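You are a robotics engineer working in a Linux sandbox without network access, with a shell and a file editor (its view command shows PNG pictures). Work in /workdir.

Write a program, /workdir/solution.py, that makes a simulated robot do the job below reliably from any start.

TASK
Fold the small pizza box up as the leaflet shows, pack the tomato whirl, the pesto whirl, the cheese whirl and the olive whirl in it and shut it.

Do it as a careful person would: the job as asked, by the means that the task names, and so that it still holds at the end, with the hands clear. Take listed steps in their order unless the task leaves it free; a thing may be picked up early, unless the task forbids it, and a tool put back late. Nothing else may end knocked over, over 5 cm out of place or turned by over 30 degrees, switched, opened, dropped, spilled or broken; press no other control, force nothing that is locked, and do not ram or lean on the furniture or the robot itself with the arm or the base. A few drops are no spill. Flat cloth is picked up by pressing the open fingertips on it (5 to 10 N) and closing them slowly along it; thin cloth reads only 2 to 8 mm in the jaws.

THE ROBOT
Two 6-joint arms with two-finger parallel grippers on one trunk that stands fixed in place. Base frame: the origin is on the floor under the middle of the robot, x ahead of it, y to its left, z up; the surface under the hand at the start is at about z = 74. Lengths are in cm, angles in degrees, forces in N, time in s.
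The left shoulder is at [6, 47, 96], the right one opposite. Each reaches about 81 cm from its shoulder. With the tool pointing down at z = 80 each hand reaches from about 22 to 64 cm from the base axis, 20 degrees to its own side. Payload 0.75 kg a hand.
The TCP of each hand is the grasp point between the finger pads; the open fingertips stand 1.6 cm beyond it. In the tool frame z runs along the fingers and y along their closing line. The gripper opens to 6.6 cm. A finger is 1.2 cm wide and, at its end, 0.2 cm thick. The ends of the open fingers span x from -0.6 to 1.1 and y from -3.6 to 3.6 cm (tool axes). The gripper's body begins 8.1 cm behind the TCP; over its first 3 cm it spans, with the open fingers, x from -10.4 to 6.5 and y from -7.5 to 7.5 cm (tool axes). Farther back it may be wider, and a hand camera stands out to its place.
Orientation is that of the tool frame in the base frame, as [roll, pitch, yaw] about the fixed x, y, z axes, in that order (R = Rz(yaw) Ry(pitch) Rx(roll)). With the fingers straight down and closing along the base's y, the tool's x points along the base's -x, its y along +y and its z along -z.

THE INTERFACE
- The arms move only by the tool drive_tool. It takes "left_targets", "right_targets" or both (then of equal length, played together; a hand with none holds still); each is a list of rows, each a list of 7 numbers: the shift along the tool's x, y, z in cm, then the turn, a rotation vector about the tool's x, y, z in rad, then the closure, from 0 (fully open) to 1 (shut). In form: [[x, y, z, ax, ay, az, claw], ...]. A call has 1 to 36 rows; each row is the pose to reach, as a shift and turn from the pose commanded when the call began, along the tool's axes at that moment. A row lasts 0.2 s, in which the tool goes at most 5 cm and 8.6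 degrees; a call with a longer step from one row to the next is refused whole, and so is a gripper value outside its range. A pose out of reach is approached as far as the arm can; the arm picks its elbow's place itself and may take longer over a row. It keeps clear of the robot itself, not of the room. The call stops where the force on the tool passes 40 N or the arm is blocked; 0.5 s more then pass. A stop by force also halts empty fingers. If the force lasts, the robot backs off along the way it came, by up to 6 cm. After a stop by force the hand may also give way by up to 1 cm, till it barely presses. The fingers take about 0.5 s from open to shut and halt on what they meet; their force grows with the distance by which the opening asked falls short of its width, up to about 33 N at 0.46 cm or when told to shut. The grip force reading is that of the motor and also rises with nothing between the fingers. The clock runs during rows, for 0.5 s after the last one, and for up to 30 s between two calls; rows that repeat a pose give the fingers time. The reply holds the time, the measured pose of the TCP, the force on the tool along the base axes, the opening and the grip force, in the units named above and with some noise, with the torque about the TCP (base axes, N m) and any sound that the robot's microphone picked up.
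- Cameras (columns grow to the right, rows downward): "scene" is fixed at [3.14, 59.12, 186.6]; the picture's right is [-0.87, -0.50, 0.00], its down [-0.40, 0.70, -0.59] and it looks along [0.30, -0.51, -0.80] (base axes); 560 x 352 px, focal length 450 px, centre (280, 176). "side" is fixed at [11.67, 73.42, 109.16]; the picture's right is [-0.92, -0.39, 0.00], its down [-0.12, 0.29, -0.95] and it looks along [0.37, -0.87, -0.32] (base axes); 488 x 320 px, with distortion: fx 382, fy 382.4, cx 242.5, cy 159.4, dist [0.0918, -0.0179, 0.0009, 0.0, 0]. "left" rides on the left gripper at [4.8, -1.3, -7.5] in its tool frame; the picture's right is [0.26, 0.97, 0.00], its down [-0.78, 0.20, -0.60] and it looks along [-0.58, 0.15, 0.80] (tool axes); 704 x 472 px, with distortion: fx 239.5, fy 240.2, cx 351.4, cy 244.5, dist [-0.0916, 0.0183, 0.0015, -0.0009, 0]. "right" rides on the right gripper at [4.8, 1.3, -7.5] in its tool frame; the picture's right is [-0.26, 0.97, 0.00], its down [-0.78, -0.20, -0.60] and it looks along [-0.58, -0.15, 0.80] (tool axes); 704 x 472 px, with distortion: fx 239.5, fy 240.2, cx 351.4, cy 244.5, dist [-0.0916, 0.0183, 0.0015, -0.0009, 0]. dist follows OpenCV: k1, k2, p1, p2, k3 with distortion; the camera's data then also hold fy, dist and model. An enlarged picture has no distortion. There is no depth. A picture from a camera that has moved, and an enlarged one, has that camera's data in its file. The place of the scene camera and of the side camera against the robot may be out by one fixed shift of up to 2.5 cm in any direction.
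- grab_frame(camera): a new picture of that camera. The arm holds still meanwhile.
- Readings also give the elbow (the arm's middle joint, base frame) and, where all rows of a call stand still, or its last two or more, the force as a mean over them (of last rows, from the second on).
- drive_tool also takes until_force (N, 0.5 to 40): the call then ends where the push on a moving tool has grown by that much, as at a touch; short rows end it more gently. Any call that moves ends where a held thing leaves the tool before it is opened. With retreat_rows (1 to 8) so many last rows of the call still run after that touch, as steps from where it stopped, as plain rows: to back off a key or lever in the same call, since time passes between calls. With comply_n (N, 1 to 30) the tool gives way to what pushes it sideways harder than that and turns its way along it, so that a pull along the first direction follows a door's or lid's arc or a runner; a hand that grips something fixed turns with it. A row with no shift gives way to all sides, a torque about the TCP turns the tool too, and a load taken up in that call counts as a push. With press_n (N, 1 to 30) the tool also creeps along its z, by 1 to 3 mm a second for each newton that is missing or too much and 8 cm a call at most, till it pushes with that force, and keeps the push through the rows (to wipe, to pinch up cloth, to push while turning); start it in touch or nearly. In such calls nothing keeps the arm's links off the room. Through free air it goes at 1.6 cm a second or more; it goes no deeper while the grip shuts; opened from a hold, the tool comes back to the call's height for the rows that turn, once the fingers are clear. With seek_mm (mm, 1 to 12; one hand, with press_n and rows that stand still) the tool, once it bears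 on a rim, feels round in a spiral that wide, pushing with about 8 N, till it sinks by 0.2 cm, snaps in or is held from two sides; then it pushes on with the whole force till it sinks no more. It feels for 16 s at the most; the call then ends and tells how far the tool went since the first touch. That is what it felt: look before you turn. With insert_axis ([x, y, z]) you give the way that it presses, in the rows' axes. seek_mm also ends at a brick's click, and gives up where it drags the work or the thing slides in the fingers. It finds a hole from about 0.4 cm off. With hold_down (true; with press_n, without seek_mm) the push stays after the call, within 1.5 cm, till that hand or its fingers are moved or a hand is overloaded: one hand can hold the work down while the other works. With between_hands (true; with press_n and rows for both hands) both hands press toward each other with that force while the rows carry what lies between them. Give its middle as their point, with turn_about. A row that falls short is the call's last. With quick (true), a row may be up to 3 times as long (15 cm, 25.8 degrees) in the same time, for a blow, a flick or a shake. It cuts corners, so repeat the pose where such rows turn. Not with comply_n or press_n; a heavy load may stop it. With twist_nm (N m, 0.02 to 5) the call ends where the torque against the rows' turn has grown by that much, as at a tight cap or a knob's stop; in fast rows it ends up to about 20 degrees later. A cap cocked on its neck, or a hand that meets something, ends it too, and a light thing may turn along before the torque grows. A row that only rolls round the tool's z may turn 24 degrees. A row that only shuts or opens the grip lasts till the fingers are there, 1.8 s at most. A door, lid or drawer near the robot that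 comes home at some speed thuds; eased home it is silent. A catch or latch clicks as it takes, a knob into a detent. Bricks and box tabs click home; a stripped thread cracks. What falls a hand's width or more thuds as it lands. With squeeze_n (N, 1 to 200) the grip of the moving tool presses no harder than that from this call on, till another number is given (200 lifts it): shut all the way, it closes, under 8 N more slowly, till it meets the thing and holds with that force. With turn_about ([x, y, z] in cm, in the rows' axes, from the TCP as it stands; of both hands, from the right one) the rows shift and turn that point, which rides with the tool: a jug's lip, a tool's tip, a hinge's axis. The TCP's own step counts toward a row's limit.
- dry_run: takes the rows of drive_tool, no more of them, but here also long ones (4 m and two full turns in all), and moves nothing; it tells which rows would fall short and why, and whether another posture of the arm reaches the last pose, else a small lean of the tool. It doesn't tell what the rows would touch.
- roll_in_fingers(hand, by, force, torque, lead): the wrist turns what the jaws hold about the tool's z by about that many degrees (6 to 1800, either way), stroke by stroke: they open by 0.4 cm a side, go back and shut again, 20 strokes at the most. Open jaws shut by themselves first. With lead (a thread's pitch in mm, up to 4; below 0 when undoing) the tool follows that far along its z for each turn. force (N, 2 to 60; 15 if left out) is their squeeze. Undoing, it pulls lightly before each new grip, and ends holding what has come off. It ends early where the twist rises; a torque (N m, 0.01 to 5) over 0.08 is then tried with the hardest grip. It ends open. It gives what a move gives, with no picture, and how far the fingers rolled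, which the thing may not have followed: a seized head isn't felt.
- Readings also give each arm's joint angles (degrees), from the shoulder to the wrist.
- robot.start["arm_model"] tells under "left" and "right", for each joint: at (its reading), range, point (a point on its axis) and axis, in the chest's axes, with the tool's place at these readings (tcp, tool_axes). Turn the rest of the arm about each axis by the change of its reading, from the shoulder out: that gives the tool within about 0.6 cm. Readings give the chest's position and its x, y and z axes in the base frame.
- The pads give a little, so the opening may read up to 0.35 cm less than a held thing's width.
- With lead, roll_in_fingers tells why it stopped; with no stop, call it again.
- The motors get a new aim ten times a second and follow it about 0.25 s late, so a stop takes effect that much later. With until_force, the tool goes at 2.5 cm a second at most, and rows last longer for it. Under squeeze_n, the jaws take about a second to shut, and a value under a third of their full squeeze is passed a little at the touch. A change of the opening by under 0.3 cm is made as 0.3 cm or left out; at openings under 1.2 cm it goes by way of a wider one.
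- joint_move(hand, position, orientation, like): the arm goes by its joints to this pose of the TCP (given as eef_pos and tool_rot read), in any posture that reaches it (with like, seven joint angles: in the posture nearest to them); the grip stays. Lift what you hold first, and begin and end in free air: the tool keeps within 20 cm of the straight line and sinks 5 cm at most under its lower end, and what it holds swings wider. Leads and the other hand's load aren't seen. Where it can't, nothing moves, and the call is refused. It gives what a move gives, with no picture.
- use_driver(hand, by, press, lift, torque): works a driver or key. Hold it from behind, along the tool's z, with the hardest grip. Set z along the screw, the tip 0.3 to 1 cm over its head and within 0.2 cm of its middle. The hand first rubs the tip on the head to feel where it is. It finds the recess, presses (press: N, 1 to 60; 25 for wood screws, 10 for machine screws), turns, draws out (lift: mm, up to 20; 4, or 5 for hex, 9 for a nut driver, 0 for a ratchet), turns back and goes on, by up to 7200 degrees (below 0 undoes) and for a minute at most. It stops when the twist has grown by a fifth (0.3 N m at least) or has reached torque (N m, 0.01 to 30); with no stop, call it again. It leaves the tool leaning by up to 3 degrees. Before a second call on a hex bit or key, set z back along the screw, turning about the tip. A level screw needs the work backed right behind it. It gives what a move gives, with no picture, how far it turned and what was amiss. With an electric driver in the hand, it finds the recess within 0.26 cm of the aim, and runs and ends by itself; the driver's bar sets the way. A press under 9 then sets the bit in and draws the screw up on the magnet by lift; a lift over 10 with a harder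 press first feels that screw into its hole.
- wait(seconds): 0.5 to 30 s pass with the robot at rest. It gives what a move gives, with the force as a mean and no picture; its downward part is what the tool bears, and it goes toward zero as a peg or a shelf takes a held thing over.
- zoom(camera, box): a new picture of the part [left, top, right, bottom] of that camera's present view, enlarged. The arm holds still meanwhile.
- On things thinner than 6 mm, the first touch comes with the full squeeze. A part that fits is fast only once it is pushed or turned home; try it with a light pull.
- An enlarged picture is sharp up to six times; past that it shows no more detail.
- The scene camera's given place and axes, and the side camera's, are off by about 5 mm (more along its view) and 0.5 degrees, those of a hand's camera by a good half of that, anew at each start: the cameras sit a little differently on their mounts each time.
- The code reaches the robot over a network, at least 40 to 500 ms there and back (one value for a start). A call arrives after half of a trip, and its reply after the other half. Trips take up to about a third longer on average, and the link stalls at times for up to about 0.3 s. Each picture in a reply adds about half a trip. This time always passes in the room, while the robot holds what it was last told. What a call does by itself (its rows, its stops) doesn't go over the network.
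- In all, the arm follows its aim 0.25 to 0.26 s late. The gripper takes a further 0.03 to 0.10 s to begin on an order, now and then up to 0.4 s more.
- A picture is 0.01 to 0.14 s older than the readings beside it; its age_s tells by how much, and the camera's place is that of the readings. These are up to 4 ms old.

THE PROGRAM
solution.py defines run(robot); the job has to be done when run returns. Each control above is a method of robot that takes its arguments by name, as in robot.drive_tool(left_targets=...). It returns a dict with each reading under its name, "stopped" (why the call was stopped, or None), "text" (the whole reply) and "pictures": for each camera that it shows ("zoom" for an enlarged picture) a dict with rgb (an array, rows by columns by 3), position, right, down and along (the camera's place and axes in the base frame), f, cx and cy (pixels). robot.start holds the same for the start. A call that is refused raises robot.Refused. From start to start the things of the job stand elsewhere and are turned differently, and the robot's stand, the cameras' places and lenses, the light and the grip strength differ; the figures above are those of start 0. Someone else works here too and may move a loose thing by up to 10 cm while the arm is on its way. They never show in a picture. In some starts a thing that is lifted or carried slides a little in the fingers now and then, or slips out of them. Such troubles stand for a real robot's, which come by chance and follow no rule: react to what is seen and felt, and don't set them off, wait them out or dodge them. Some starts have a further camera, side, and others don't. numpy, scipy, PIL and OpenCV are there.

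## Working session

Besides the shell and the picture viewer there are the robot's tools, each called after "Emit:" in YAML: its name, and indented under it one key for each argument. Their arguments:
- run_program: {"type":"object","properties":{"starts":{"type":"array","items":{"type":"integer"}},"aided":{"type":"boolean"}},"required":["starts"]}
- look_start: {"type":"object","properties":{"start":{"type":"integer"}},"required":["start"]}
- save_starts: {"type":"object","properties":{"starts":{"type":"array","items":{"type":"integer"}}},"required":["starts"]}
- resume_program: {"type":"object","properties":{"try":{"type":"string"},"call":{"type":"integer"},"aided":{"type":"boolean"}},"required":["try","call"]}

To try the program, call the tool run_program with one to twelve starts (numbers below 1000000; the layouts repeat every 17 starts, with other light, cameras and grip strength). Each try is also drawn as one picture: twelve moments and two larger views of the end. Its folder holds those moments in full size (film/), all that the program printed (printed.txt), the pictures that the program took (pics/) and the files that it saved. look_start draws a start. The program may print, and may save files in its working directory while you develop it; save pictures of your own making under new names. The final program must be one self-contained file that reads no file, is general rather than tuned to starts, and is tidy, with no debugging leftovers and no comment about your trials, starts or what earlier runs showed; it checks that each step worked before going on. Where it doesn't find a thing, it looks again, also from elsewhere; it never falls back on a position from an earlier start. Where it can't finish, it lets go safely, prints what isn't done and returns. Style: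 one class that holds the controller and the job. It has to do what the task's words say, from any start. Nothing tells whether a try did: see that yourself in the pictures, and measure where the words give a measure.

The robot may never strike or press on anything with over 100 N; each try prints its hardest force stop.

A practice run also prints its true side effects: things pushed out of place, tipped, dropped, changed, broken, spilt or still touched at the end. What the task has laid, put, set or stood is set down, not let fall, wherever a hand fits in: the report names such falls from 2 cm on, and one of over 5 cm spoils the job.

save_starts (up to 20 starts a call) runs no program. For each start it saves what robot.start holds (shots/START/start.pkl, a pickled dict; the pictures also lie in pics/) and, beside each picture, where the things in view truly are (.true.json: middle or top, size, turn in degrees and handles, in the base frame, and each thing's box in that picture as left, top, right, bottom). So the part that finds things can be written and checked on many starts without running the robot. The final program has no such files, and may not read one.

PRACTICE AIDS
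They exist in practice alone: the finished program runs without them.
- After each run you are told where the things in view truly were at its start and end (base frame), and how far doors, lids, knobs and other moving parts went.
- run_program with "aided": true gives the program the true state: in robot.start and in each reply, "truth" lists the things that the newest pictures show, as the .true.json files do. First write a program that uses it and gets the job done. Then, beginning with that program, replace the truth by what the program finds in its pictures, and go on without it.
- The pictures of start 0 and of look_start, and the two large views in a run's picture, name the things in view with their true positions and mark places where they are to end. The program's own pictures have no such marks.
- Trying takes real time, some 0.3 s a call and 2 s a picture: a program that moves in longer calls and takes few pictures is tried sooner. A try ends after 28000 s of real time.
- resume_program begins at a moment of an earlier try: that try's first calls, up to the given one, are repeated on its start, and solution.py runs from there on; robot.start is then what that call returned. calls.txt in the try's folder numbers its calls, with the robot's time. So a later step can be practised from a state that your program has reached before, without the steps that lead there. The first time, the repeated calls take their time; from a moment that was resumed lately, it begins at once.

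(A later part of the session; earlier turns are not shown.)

```bash
cd /workdir; grep -E "DROP|fell|raised|whirls|Trying|STOP|==|pick.*w[0-5]" runs/090_start40/log.txt | cut -c1-190
```

```text
 632 whirls 
 635 whirls tom 1.02 [-1.  -0.9] | che 1.01 [-1.2 -0.9] | pes 0.88 [-1.1 -0.8] | oli 0.85 [-1.3 -0.9]
 638 whirls tom 1.00 [-1.3 -0.6] | che 0.90 [-1.4 -0.7] | pes 0.86 [-1.2 -0.3]
   643 pick r at 7.7,39.0,0.9 e 0.1,0.2,-0.1 w4.8/0.0 g4 F0,-1,6 | 
   644 pick r at 7.2,38.8,5.3 e -0.4,-0.1,0.1 w4.8/0.0 g4 F-1,1,-9 | 
DROP ('on', 'cheese', (1, 0.5))
  fell {'tom': ([-5.5, 39.2, 3.0], 55), 'pes': ([7.5, 46.8, 1.5], 0), 'che': ([-2.2, 39.5, 1.5], 0), 'oli': ([-1.0, 48.0, 1.5], 0)}
 650 whirls 
 653 whirls pes 0.90 [-1.2 -0.8] | oli 0.86 [-1.4 -1. ] | che 0.70 [-1.6 -1. ]
 655 whirls pes 0.85 [-1.  -0.8] | oli 0.84 [-1.1 -0.8] | che 0.69 [-1.2 -0.9]
 657 whirls oli 0.73 [-0.7 -0.3] | tom 0.63 [-0.7 -0.8]
 659 whirls 
 661 whirls pes 0.77 [-0.9 -0.7] | che 0.61 [-1.3 -0.4]
 664 whirls che 0.87 [-1.5 -0.6] | oli 0.77 [-1.3 -0.3] | pes 0.64 [-0.6 -0.1]
 668 whirls che 1.02 [-1.4 -0.9]
     raised [0.0] {'tom': [-5.4, 39.2, 3.0], 'pes': [7.6, 46.8, 1.5], 'che': [-2.1, 39.5, 1.5], 'oli': [-0.9, 48.0, 1.5]}
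   674 pick r at -0.6,40.2,0.9 e 0.1,0.1,-0.1 w5.1/0.0 g5 F-1,-0,5 | 
   675 pick r at -0.9,40.0,5.2 e -0.3,-0.0,-0.0 w5.1/0.0 g6 F-2,-1,-9 | 
DROP ('on', 'pesto', (0, 3.6))
  fell {'tom': ([-3.5, 39.1, 1.5], 0), 'pes': ([7.6, 46.8, 1.5], 0), 'che': ([6.4, 42.8, 2.5], 34), 'oli': ([-0.9, 48.0, 1.5], 0)}
 681 whirls 
 684 whirls tom 1.01 [-1.3 -1. ] | oli 0.84 [-1.4 -1. ] | che 0.84 [-1.1 -0.9] | pes 0.64 [-1.2 -1. ]
 687 whirls tom 1.05 [-1.2 -0.6] | oli 0.79 [-1.2 -0.2]
 691 whirls tom 1.03 [-1.3 -1. ]
     raised [0.0] {'tom': [-3.5, 39.1, 1.5], 'pes': [7.6, 46.8, 1.5], 'che': [6.4, 42.8, 2.5], 'oli': [-0.9, 48.0, 1.5]}
   698 pick r at -2.0,39.7,0.8 e 0.2,0.0,-0.2 w4.8/0.0 g3 F-0,1,7 | 
   699 pick r at -2.5,39.7,5.3 e -0.2,-0.0,0.1 w4.8/0.0 g3 F-2,-0,-9 | 
DROP ('table', -19, 18)
  fell {'tom': ([-20.3, 16.8, 1.1], 0), 'pes': ([7.6, 46.8, 1.5], 0), 'che': ([6.3, 42.8, 2.5], 33), 'oli': ([-0.9, 48.0, 1.5], 0)}
 704 whirls 
 707 whirls che 0.83 [-1.2 -1. ] | oli 0.83 [-1.4 -1. ] | pes 0.64 [-1.2 -1. ]
 709 whirls che 0.89 [-1.2 -1. ] | oli 0.84 [-1.1 -0.9] | pes 0.62 [-1.1 -1. ]
 711 whirls tom 1.05 [-1.1 -1.3] | che 0.87 [-0.8 -0.4] | oli 0.68 [-0.7 -0.4]
 714 whirls tom 1.03 [-1.3 -0.8]
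 718 whirls tom 1.10 [-1.3 -1.3]
     raised [0.0] {'tom': [-20.3, 16.8, 1.1], 'pes': [7.7, 46.7, 1.5], 'che': [6.4, 42.7, 2.5], 'oli': [-0.8, 48.0, 1.5]}
   724 pick r at -18.8,17.7,0.6 e 0.2,0.1,-0.4 w4.7/0.0 g6 F-2,-2,4 | 
   725 pick r at -18.6,17.7,4.4 e 0.4,0.0,-0.8 w4.7/0.0 g6 F-0,-0,-8 | 
DROP ('box', -0.8, 2.5)
  fell {'tom': ([-1.7, 1.4, 1.4], 0), 'pes': ([7.7, 46.7, 1.5], 0), 'che': ([6.4, 42.7, 2.5], 33), 'oli': ([-0.8, 48.0, 1.5], 0)}
 730 whirls tom 0.87 [-0.7 -1. ]
 732 whirls tom 0.82 [-0.7 -0.7]
     raised [0.0] {'tom': [-1.6, 1.4, 1.4], 'pes': [7.7, 46.7, 1.5], 'che': [6.4, 42.7, 2.5], 'oli': [-0.8, 48.0, 1.5]}
 736 whirls tom 0.88 [-0.8 -1. ]
 738 whirls tom 0.86 [-0.8 -0.8]
     raised [0.0] {'tom': [-1.6, 1.4, 1.4], 'pes': [7.7, 46.7, 1.5], 'che': [6.4, 42.7, 2.5], 'oli': [-0.8, 48.0, 1.5]}
   745 pick r at -0.7,2.6,0.5 e 0.2,0.2,-0.5 w4.8/0.0 g3 F3,3,3 | 
   746 pick r at -0.7,2.5,4.7 e 0.1,0.1,-0.5 w4.8/0.0 g3 F0,-1,-7 | 
 755 whirls tom 0.86 [-0.6 -1. ]
 757 whirls tom 0.84 [-0.5 -0.7]
     raised [0.0] {'tom': [1.2, 1.4, 1.4], 'pes': [7.8, 46.6, 1.5], 'che': [6.5, 42.6, 2.5], 'oli': [-0.7, 47.9, 1.5]}
 761 whirls oli 0.85 [-1.5 -1.1] | che 0.84 [-1.3 -1. ] | pes 0.66 [-1.3 -1.1]
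 763 whirls pes 0.80 [-1.6 -1. ] | oli 0.72 [-2.7 -0.9]
 765 whirls pes 0.90 [-1.4 -1.1]
     raised [0.0] {'tom': [1.2, 1.4, 1.4], 'pes': [7.8, 46.6, 1.5], 'che': [6.5, 42.6, 2.5], 'oli': [-0.7, 47.9, 1.5]}
   771 pick r at 9.9,47.7,0.8 e 0.5,0.1,-0.2 w4.5/0.0 g6 F1,-1,3 | 
   772 pick r at 9.2,47.7,5.3 e -0.2,0.1,0.1 w4.5/0.0 g6 F-1,2,-10 | 
DROP ('box', 2, 2)
  fell {'tom': ([1.2, 1.4, 1.4], 0), 'pes': ([0.5, 0.6, 3.7], 0), 'che': ([6.8, 43.7, 1.5], 0), 'oli': ([-0.7, 47.9, 1.5], 0)}
 778 whirls pes 0.77 [ 0.4 -0.4]
 780 whirls pes 0.76 [ 1.  -1.1]
     raised [2.2] {'tom': [1.3, 1.4, 1.4], 'pes': [0.5, 0.6, 3.7], 'che': [6.8, 43.7, 1.5], 'oli': [-0.7, 47.9, 1.5]}
 783 whirls pes 0.80 [ 0.4 -0.4]
 785 whirls pes 0.78 [ 1.1 -0.9]
     raised [2.2] {'tom': [1.3, 1.4, 1.4], 'pes': [0.5, 0.6, 3.7], 'che': [6.8, 43.7, 1.5], 'oli': [-0.7, 47.9, 1.5]}
   790 pick r at 1.0,1.6,2.7 e 0.0,0.1,-0.5 w4.9/0.0 g4 F-0,-1,4 | 
   791 pick r at 1.0,1.5,6.8 e -0.0,-0.1,-0.6 w4.9/0.0 g5 F0,-1,-7 | 
 800 whirls tom 0.82 [-0.9 -0.9] | pes 0.76 [-0.9 -0.9]
 802 whirls tom 0.78 [-0.9 -0.6]
 802 whirls pes 0.74 [-0.9 -0.6]
     raised [0.0, 0.0] {'tom': [1.5, 1.6, 1.4], 'pes': [-4.5, 1.5, 1.4], 'che': [6.7, 43.7, 1.5], 'oli': [-0.9, 47.8, 1.5]}
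 806 whirls che 1.01 [-1.2 -0.7] | oli 0.85 [-1.5 -0.9]
 808 whirls che 0.97 [-1.6 -0.8] | oli 0.70 [-1.9 -0.8]
 810 whirls che 0.97 [-1.3 -0.9]
     raised [0.0] {'tom': [1.5, 1.6, 1.4], 'pes': [-4.5, 1.5, 1.4], 'che': [6.7, 43.7, 1.5], 'oli': [-0.9, 47.8, 1.5]}
   815 pick r at 8.6,44.5,0.7 e 0.4,-0.1,-0.3 w4.8/0.0 g6 F-1,1,1 | 
   816 pick r at 8.2,44.5,5.4 e -0.1,-0.0,0.2 w4.8/0.0 g6 F-0,2,-6 | 
DROP ('box', -8, 0)
  fell {'tom': ([1.5, 1.6, 1.4], 0), 'pes': ([-4.5, 1.5, 1.4], 0), 'che': ([-14.5, -1.1, 1.1], 180), 'oli': ([-0.7, 47.6, 1.5], 0)}
 822 whirls tom 0.83 [-0.9 -0.9] | pes 0.77 [-0.9 -0.9]
 824 whirls tom 0.81 [-0.9 -0.6]
 824 whirls pes 0.76 [-0.8 -0.6]
     raised [0.0, 0.0] {'tom': [1.5, 1.6, 1.4], 'pes': [-4.5, 1.5, 1.4], 'che': [-14.5, -1.1, 1.1], 'oli': [-0.6, 47.6, 1.5]}
 828 whirls oli 0.86 [-1.5 -0.8]
 830 whirls oli 0.85 [-1.2 -0.6]
 832 whirls che 0.80 [-0.9 -1.6] | pes 0.79 [-0.8 -1. ] | oli 0.69 [-0.7 -0.1]
 835 whirls che 0.80 [-1.3 -1.3]
 837 whirls che 0.66 [-1.5 -1. ]
     raised [0.0] {'tom': [1.5, 1.6, 1.4], 'pes': [-4.5, 1.5, 1.4], 'che': [-14.5, -1.1, 1.1], 'oli': [-0.6, 47.6, 1.5]}
   844 pick r at -13.6,-0.4,2.5 e -0.4,-0.6,1.5 w4.2/0.0 g5 F-1,-2,11 | 
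 847 whirls tom 0.83 [-0.7 -0.7] | pes 0.77 [-0.7 -0.7]
 849 whirls tom 0.80 [-0.7 -0.4]
 849 whirls pes 0.74 [-0.7 -0.4]
     raised [0.0, 0.0] {'tom': [1.7, 1.8, 1.4], 'pes': [-4.3, 1.7, 1.4], 'che': [-14.5, -1.3, 1.1], 'oli': [-0.7, 47.6, 1.5]}
 853 whirls oli 0.87 [-1.3 -0.8]
 855 whirls oli 0.86 [-1.  -0.7]
 857 whirls pes 0.82 [-0.7 -1.1] | che 0.81 [-0.7 -1.6] | oli 0.71 [-0.5 -0.1]
 860 whirls che 0.81 [-1.2 -1.2]
 862 whirls che 0.66 [-1.2 -0.8]
     raised [0.0] {'tom': [1.7, 1.8, 1.4], 'pes': [-4.3, 1.7, 1.4], 'che': [-14.5, -1.3, 1.1], 'oli': [-0.7, 47.6, 1.5]}
   867 pick r at -13.8,-0.5,2.1 e -0.5,-0.4,1.1 w3.2/0.0 g2 F-10,-12,8 | 
Trying to pack the whirls: the whirls aren't all in the box.
 886 whirls tom 0.82 [-0.6 -0.9] | pes 0.79 [-0.6 -0.9]
 888 whirls tom 0.79 [-0.6 -0.6]
 888 whirls pes 0.77 [-0.6 -0.6]
     raised [0.0, 0.0] {'tom': [1.7, 1.7, 1.4], 'pes': [-4.3, 1.6, 1.4], 'che': [-15.9, -1.4, 1.1], 'oli': [-1.4, 48.8, 1.5]}
 894 whirls oli 0.87 [-1.4 -1.1]
 896 whirls oli 0.87 [-1.1 -0.9]
 898 whirls pes 0.79 [-0.4 -1.3] | oli 0.71 [-0.7 -0.3]
 900 whirls tom 0.87 [-0.3 -1.2] | che 0.86 [-0.8 -1.7] | pes 0.80 [-0.4 -1.2]
 904 whirls che 0.82 [-1.2 -1.5]
 906 whirls che 0.70 [-1.5 -1.1]
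     raised [0.0] {'tom': [1.7, 1.7, 1.4], 'pes': [-4.3, 1.6, 1.4], 'che': [-15.9, -1.4, 1.1], 'oli': [-1.4, 48.8, 1.5]}
   914 pick r at -15.2,-0.1,1.9 e -0.5,-0.3,0.9 w4.7/0.0 g4 F2,2,5 | 
   915 pick r STOP at -14.5,0.4,4.5 e 0.0,0.0,0.0 w2.0/0.0 g0 F-1,0,-1 | @=35.2,7.8,180
 918 whirls tom 0.83 [-0.6 -0.9] | pes 0.78 [-0.6 -0.9]
 920 whirls tom 0.79 [-0.7 -0.6]
 920 whirls pes 0.77 [-0.7 -0.6]
     raised [0.0, 0.0] {'tom': [1.7, 1.7, 1.4], 'pes': [-4.3, 1.6, 1.4], 'che': [-16.2, -1.5, 1.1], 'oli': [-1.4, 48.8, 1.5]}
 924 whirls oli 0.84 [-1.4 -1.1]
 926 whirls oli 0.87 [-1.1 -0.9]
 928 whirls pes 0.75 [-0.4 -1.5] | oli 0.72 [-0.7 -0.3]
 930 whirls tom 0.87 [-0.4 -1.1] | che 0.85 [-0.8 -1.7] | pes 0.77 [-0.4 -1.2]
 933 whirls che 0.83 [-1.2 -1.5]
 935 whirls che 0.71 [-1.5 -1.1]
     raised [0.0] {'tom': [1.7, 1.7, 1.4], 'pes': [-4.3, 1.6, 1.4], 'che': [-16.2, -1.5, 1.1], 'oli': [-1.4, 48.8, 1.5]}
   941 pick r at -15.2,-0.3,1.8 e -0.2,-0.3,0.8 w4.8/0.0 g6 F-2,-1,8 | 
   942 pick r STOP at -14.9,0.1,4.6 e 0.0,0.0,0.0 w3.4/0.0 g0 F-8,-9,1 | 
 945 whirls tom 0.82 [-0.6 -0.9] | pes 0.78 [-0.6 -0.9]
 947 whirls tom 0.81 [-0.6 -0.6]
 947 whirls pes 0.78 [-0.6 -0.6]
     raised [0.0, 0.0] {'tom': [1.7, 1.6, 1.4], 'pes': [-4.3, 1.6, 1.4], 'che': [-16.2, -1.5, 1.1], 'oli': [-1.3, 48.8, 1.5]}
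 951 whirls oli 0.85 [-1.4 -1.2]
 953 whirls oli 0.85 [-1.1 -1. ]
 955 whirls pes 0.83 [-0.4 -1.4] | oli 0.71 [-0.6 -0.3]
 957 whirls che 0.85 [-0.7 -1.7] | tom 0.85 [-0.3 -1.2] | pes 0.80 [-0.4 -1.2]
 960 whirls che 0.82 [-1.2 -1.5]
 962 whirls che 0.70 [-1.5 -1.1]
     raised [0.0] {'tom': [1.7, 1.6, 1.4], 'pes': [-4.3, 1.6, 1.4], 'che': [-16.2, -1.5, 1.1], 'oli': [-1.3, 48.8, 1.5]}
   966 pick r at -15.2,-0.5,1.8 e -0.2,-0.5,0.8 w4.8/0.0 g2 F-14,-17,6 | 
   967 pick r STOP at -14.7,0.2,4.4 e 0.0,0.0,0.0 w2.7/0.0 g0 F-7,-10,0 | @=35.1,7.7,179
 970 whirls tom 0.83 [-0.5 -0.7] | pes 0.80 [-0.4 -0.7]
 972 whirls tom 0.79 [-0.5 -0.4]
 972 whirls pes 0.79 [-0.4 -0.5]
     raised [0.0, 0.0] {'tom': [1.9, 1.8, 1.4], 'pes': [-4.1, 1.8, 1.4], 'che': [-16.2, -1.9, 1.1], 'oli': [-1.5, 48.8, 1.5]}
 976 whirls oli 0.86 [-1.2 -1.1]
 978 whirls oli 0.85 [-0.9 -1. ]
 980 whirls pes 0.83 [-0.2 -1.5] | oli 0.72 [-0.4 -0.3]
 982 whirls tom 0.88 [-0.  -1.1] | che 0.85 [-0.6 -1.7] | pes 0.79 [-0.1 -1.2]
 986 whirls che 0.74 [-0.9 -1.8]
 990 whirls che 0.70 [-1.5 -1.5]
     raised [0.0] {'tom': [1.9, 1.8, 1.4], 'pes': [-4.1, 1.8, 1.4], 'che': [-16.2, -1.9, 1.1], 'oli': [-1.5, 48.8, 1.5]}
   997 pick r at -15.6,-0.2,1.1 e -0.3,-0.1,0.1 w4.7/0.0 g4 F-17,-14,5 | 
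   998 pick r at -15.2,0.2,4.1 e 0.1,0.2,-1.1 w4.7/0.0 g4 F17,16,-9 | 
 1008 whirls tom 0.83 [-0.2 -0.9] | pes 0.79 [-0.3 -0.8] | che 0.72 [-0.3 -1.1]
 1010 whirls tom 0.80 [-0.2 -0.5]
 1010 whirls pes 0.78 [-0.2 -0.5]
 1010 whirls che 0.71 [-0.2 -0.8]
     raised [0.0, 0.0, 0.0] {'tom': [2.0, 1.7, 1.4], 'pes': [-4.0, 1.7, 1.4], 'che': [0.5, -5.6, 1.4], 'oli': [-1.7, 49.0, 1.5]}
 1015 whirls pes 0.81 [-0.4 -0.6] | che 0.69 [-0.4 -0.9]
 1017 whirls che 0.67 [-0.5 -0.7]
     raised [0.0] {'tom': [2.0, 1.7, 1.4], 'pes': [-4.0, 1.7, 1.4], 'che': [0.5, -5.6, 1.4], 'oli': [-1.7, 49.0, 1.5]}
   1022 pick r at 1.0,-4.7,0.8 e 0.1,-0.0,-0.2 w5.0/0.0 g6 F3,4,4 | 
   1023 pick r at 1.0,-4.7,4.7 e 0.1,-0.0,-0.5 w5.0/0.0 g6 F-0,-0,-8 | 
DROP ('box', 0, 0)
  fell {'tom': ([2.0, 1.7, 1.4], 0), 'pes': ([-4.0, 1.6, 1.4], 0), 'che': ([-1.9, -6.1, 2.4], 32), 'oli': ([-1.7, 49.0, 1.5], 0)}
 1028 whirls tom 0.82 [-0.3 -0.9] | pes 0.77 [-0.3 -0.9] | che 0.76 [ 0.1 -0.9]
 1030 whirls tom 0.78 [-0.3 -0.5]
 1030 whirls pes 0.80 [-0.2 -0.7]
 1030 whirls che 0.70 [ 0.5 -0.7]
     raised [0.0, 0.0, 0.0] {'tom': [2.0, 1.7, 1.4], 'pes': [-4.0, 1.6, 1.4], 'che': [-1.9, -6.1, 2.4], 'oli': [-1.7, 49.0, 1.5]}
 1033 whirls che 0.84 [-0.  -0.5] | pes 0.62 [-0.4 -0.5]
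 1035 whirls che 0.66 [ 0.4 -0.4]
     raised [0.0] {'tom': [2.0, 1.7, 1.4], 'pes': [-4.0, 1.6, 1.4], 'che': [-1.9, -6.1, 2.4], 'oli': [-1.7, 49.0, 1.5]}
   1042 pick r at -2.1,-5.9,1.3 e -0.2,-0.3,0.3 w5.0/0.0 g2 F-1,-2,4 | 
   1043 pick r at -2.0,-5.5,4.6 e -0.2,0.1,-0.6 w5.0/0.0 g2 F-2,-2,-7 | 
 1053 whirls che 0.85 [-0.2 -1.2] | pes 0.80 [-0.3 -0.9] | tom 0.79 [-0.3 -1.1]
 1055 whirls che 0.83 [-0.4 -0.8]
 1055 whirls pes 0.79 [-0.3 -0.7]
 1055 whirls tom 0.78 [-0.4 -0.7]
     raised [0.0, 0.0, 0.0] {'tom': [1.9, 1.7, 1.4], 'pes': [-4.2, 1.7, 1.4], 'che': [2.0, -4.1, 1.4], 'oli': [-2.0, 49.2, 1.5]}
 1059 whirls oli 0.87 [-1.3 -1.6]
 1061 whirls oli 0.84 [-2.1 -1.3]
 1063 whirls oli 0.81 [-1.6 -1.5]
     raised [0.0] {'tom': [1.9, 1.7, 1.4], 'pes': [-4.2, 1.7, 1.4], 'che': [2.0, -4.1, 1.4], 'oli': [-2.0, 49.2, 1.5]}
   1068 pick r at -0.1,50.5,0.9 e -0.2,0.0,-0.1 w4.7/0.0 g5 F-6,2,6 | 
   1069 pick r at -0.3,50.5,5.3 e -0.5,0.0,0.1 w4.7/0.0 g5 F1,1,-9 | 
 1080 whirls che 0.84 [-0.3 -1.2] | tom 0.80 [-0.4 -1.1] | pes 0.77 [-0.4 -1. ] | oli 0.73 [-0.5 -1.3]
 1082 whirls che 0.85 [-0.4 -0.8]
 1082 whirls tom 0.76 [-0.4 -0.7]
 1082 whirls pes 0.78 [-0.3 -0.7]
 1082 whirls oli 0.73 [-0.4 -1. ]
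     raised [0.0, 0.0, 0.0, 0.0] {'tom': [1.8, 1.7, 1.4], 'pes': [-4.3, 1.7, 1.4], 'che': [1.9, -4.1, 1.4], 'oli': [-4.8, -5.4, 1.4]}
== 10 pack the whirls: ok t=2032 | rbe=93 ba=27 rw=90 rs=89 lbe=93 lw=89 fl=40 ls=89 rfe=90 fr=89 to=86 in=93 lfe=90 @=33.6,8.3,181
== 11 shut the lid: ok t=2110 | rbe=90 ba=89 rw=90 li=93 rs=90 lbe=90 lw=88 fl=87 ls=90 rfe=90 fr=90 to=85 in=94 lfe=90 @=33.3,8.9,182
```

```bash
cd /workdir && ls && cat go && cat build.sh && wc -l p*.py job.py
```

```text
__pycache__
build.sh
dev.py
e1.py
e2.py
e3.py
e4.py
ed.py
ev.py
fl
go
gx
job.py
jumps.py
lg
lg2
mont.py
old
outl.npy
p0_head.py
p1_arm.py
p2_box.py
p3_see.py
p4_job.py
p5_pack.py
p9_tail.py
pics
ps.py
rl
runs
shots
sm
solution.py
st
start0
t1.py
t2.py
t3.py
t4.py
t5.py
wv.py
#!/bin/sh
# ./go a b [run/state] : write a dev solution that does steps a..b
cd /workdir; sh build.sh; python3 -c "import dev" || exit 1
cat > solution.py <<E
import sys
sys.path.insert(0,'/workdir')
from dev import *
@guard
def run(robot):
    d=Dev(robot${3:+,'$3.pkl'})
    $4
    d.do($1,$2)
E
[ -n "$3" ] && python3 -c "import pickle;print('call',pickle.load(open('/workdir/runs/$3.pkl','rb'))['calls'])"
true
cd /workdir; cat p0_head.py p1_arm.py p2_box.py p3_see.py p4_job.py p5_pack.py p9_tail.py > job.py
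   117 p0_head.py
   223 p1_arm.py
    99 p2_box.py
   367 p3_see.py
   682 p4_job.py
   225 p5_pack.py
     3 p9_tail.py
    21 ps.py
  1716 job.py
  3453 total
```

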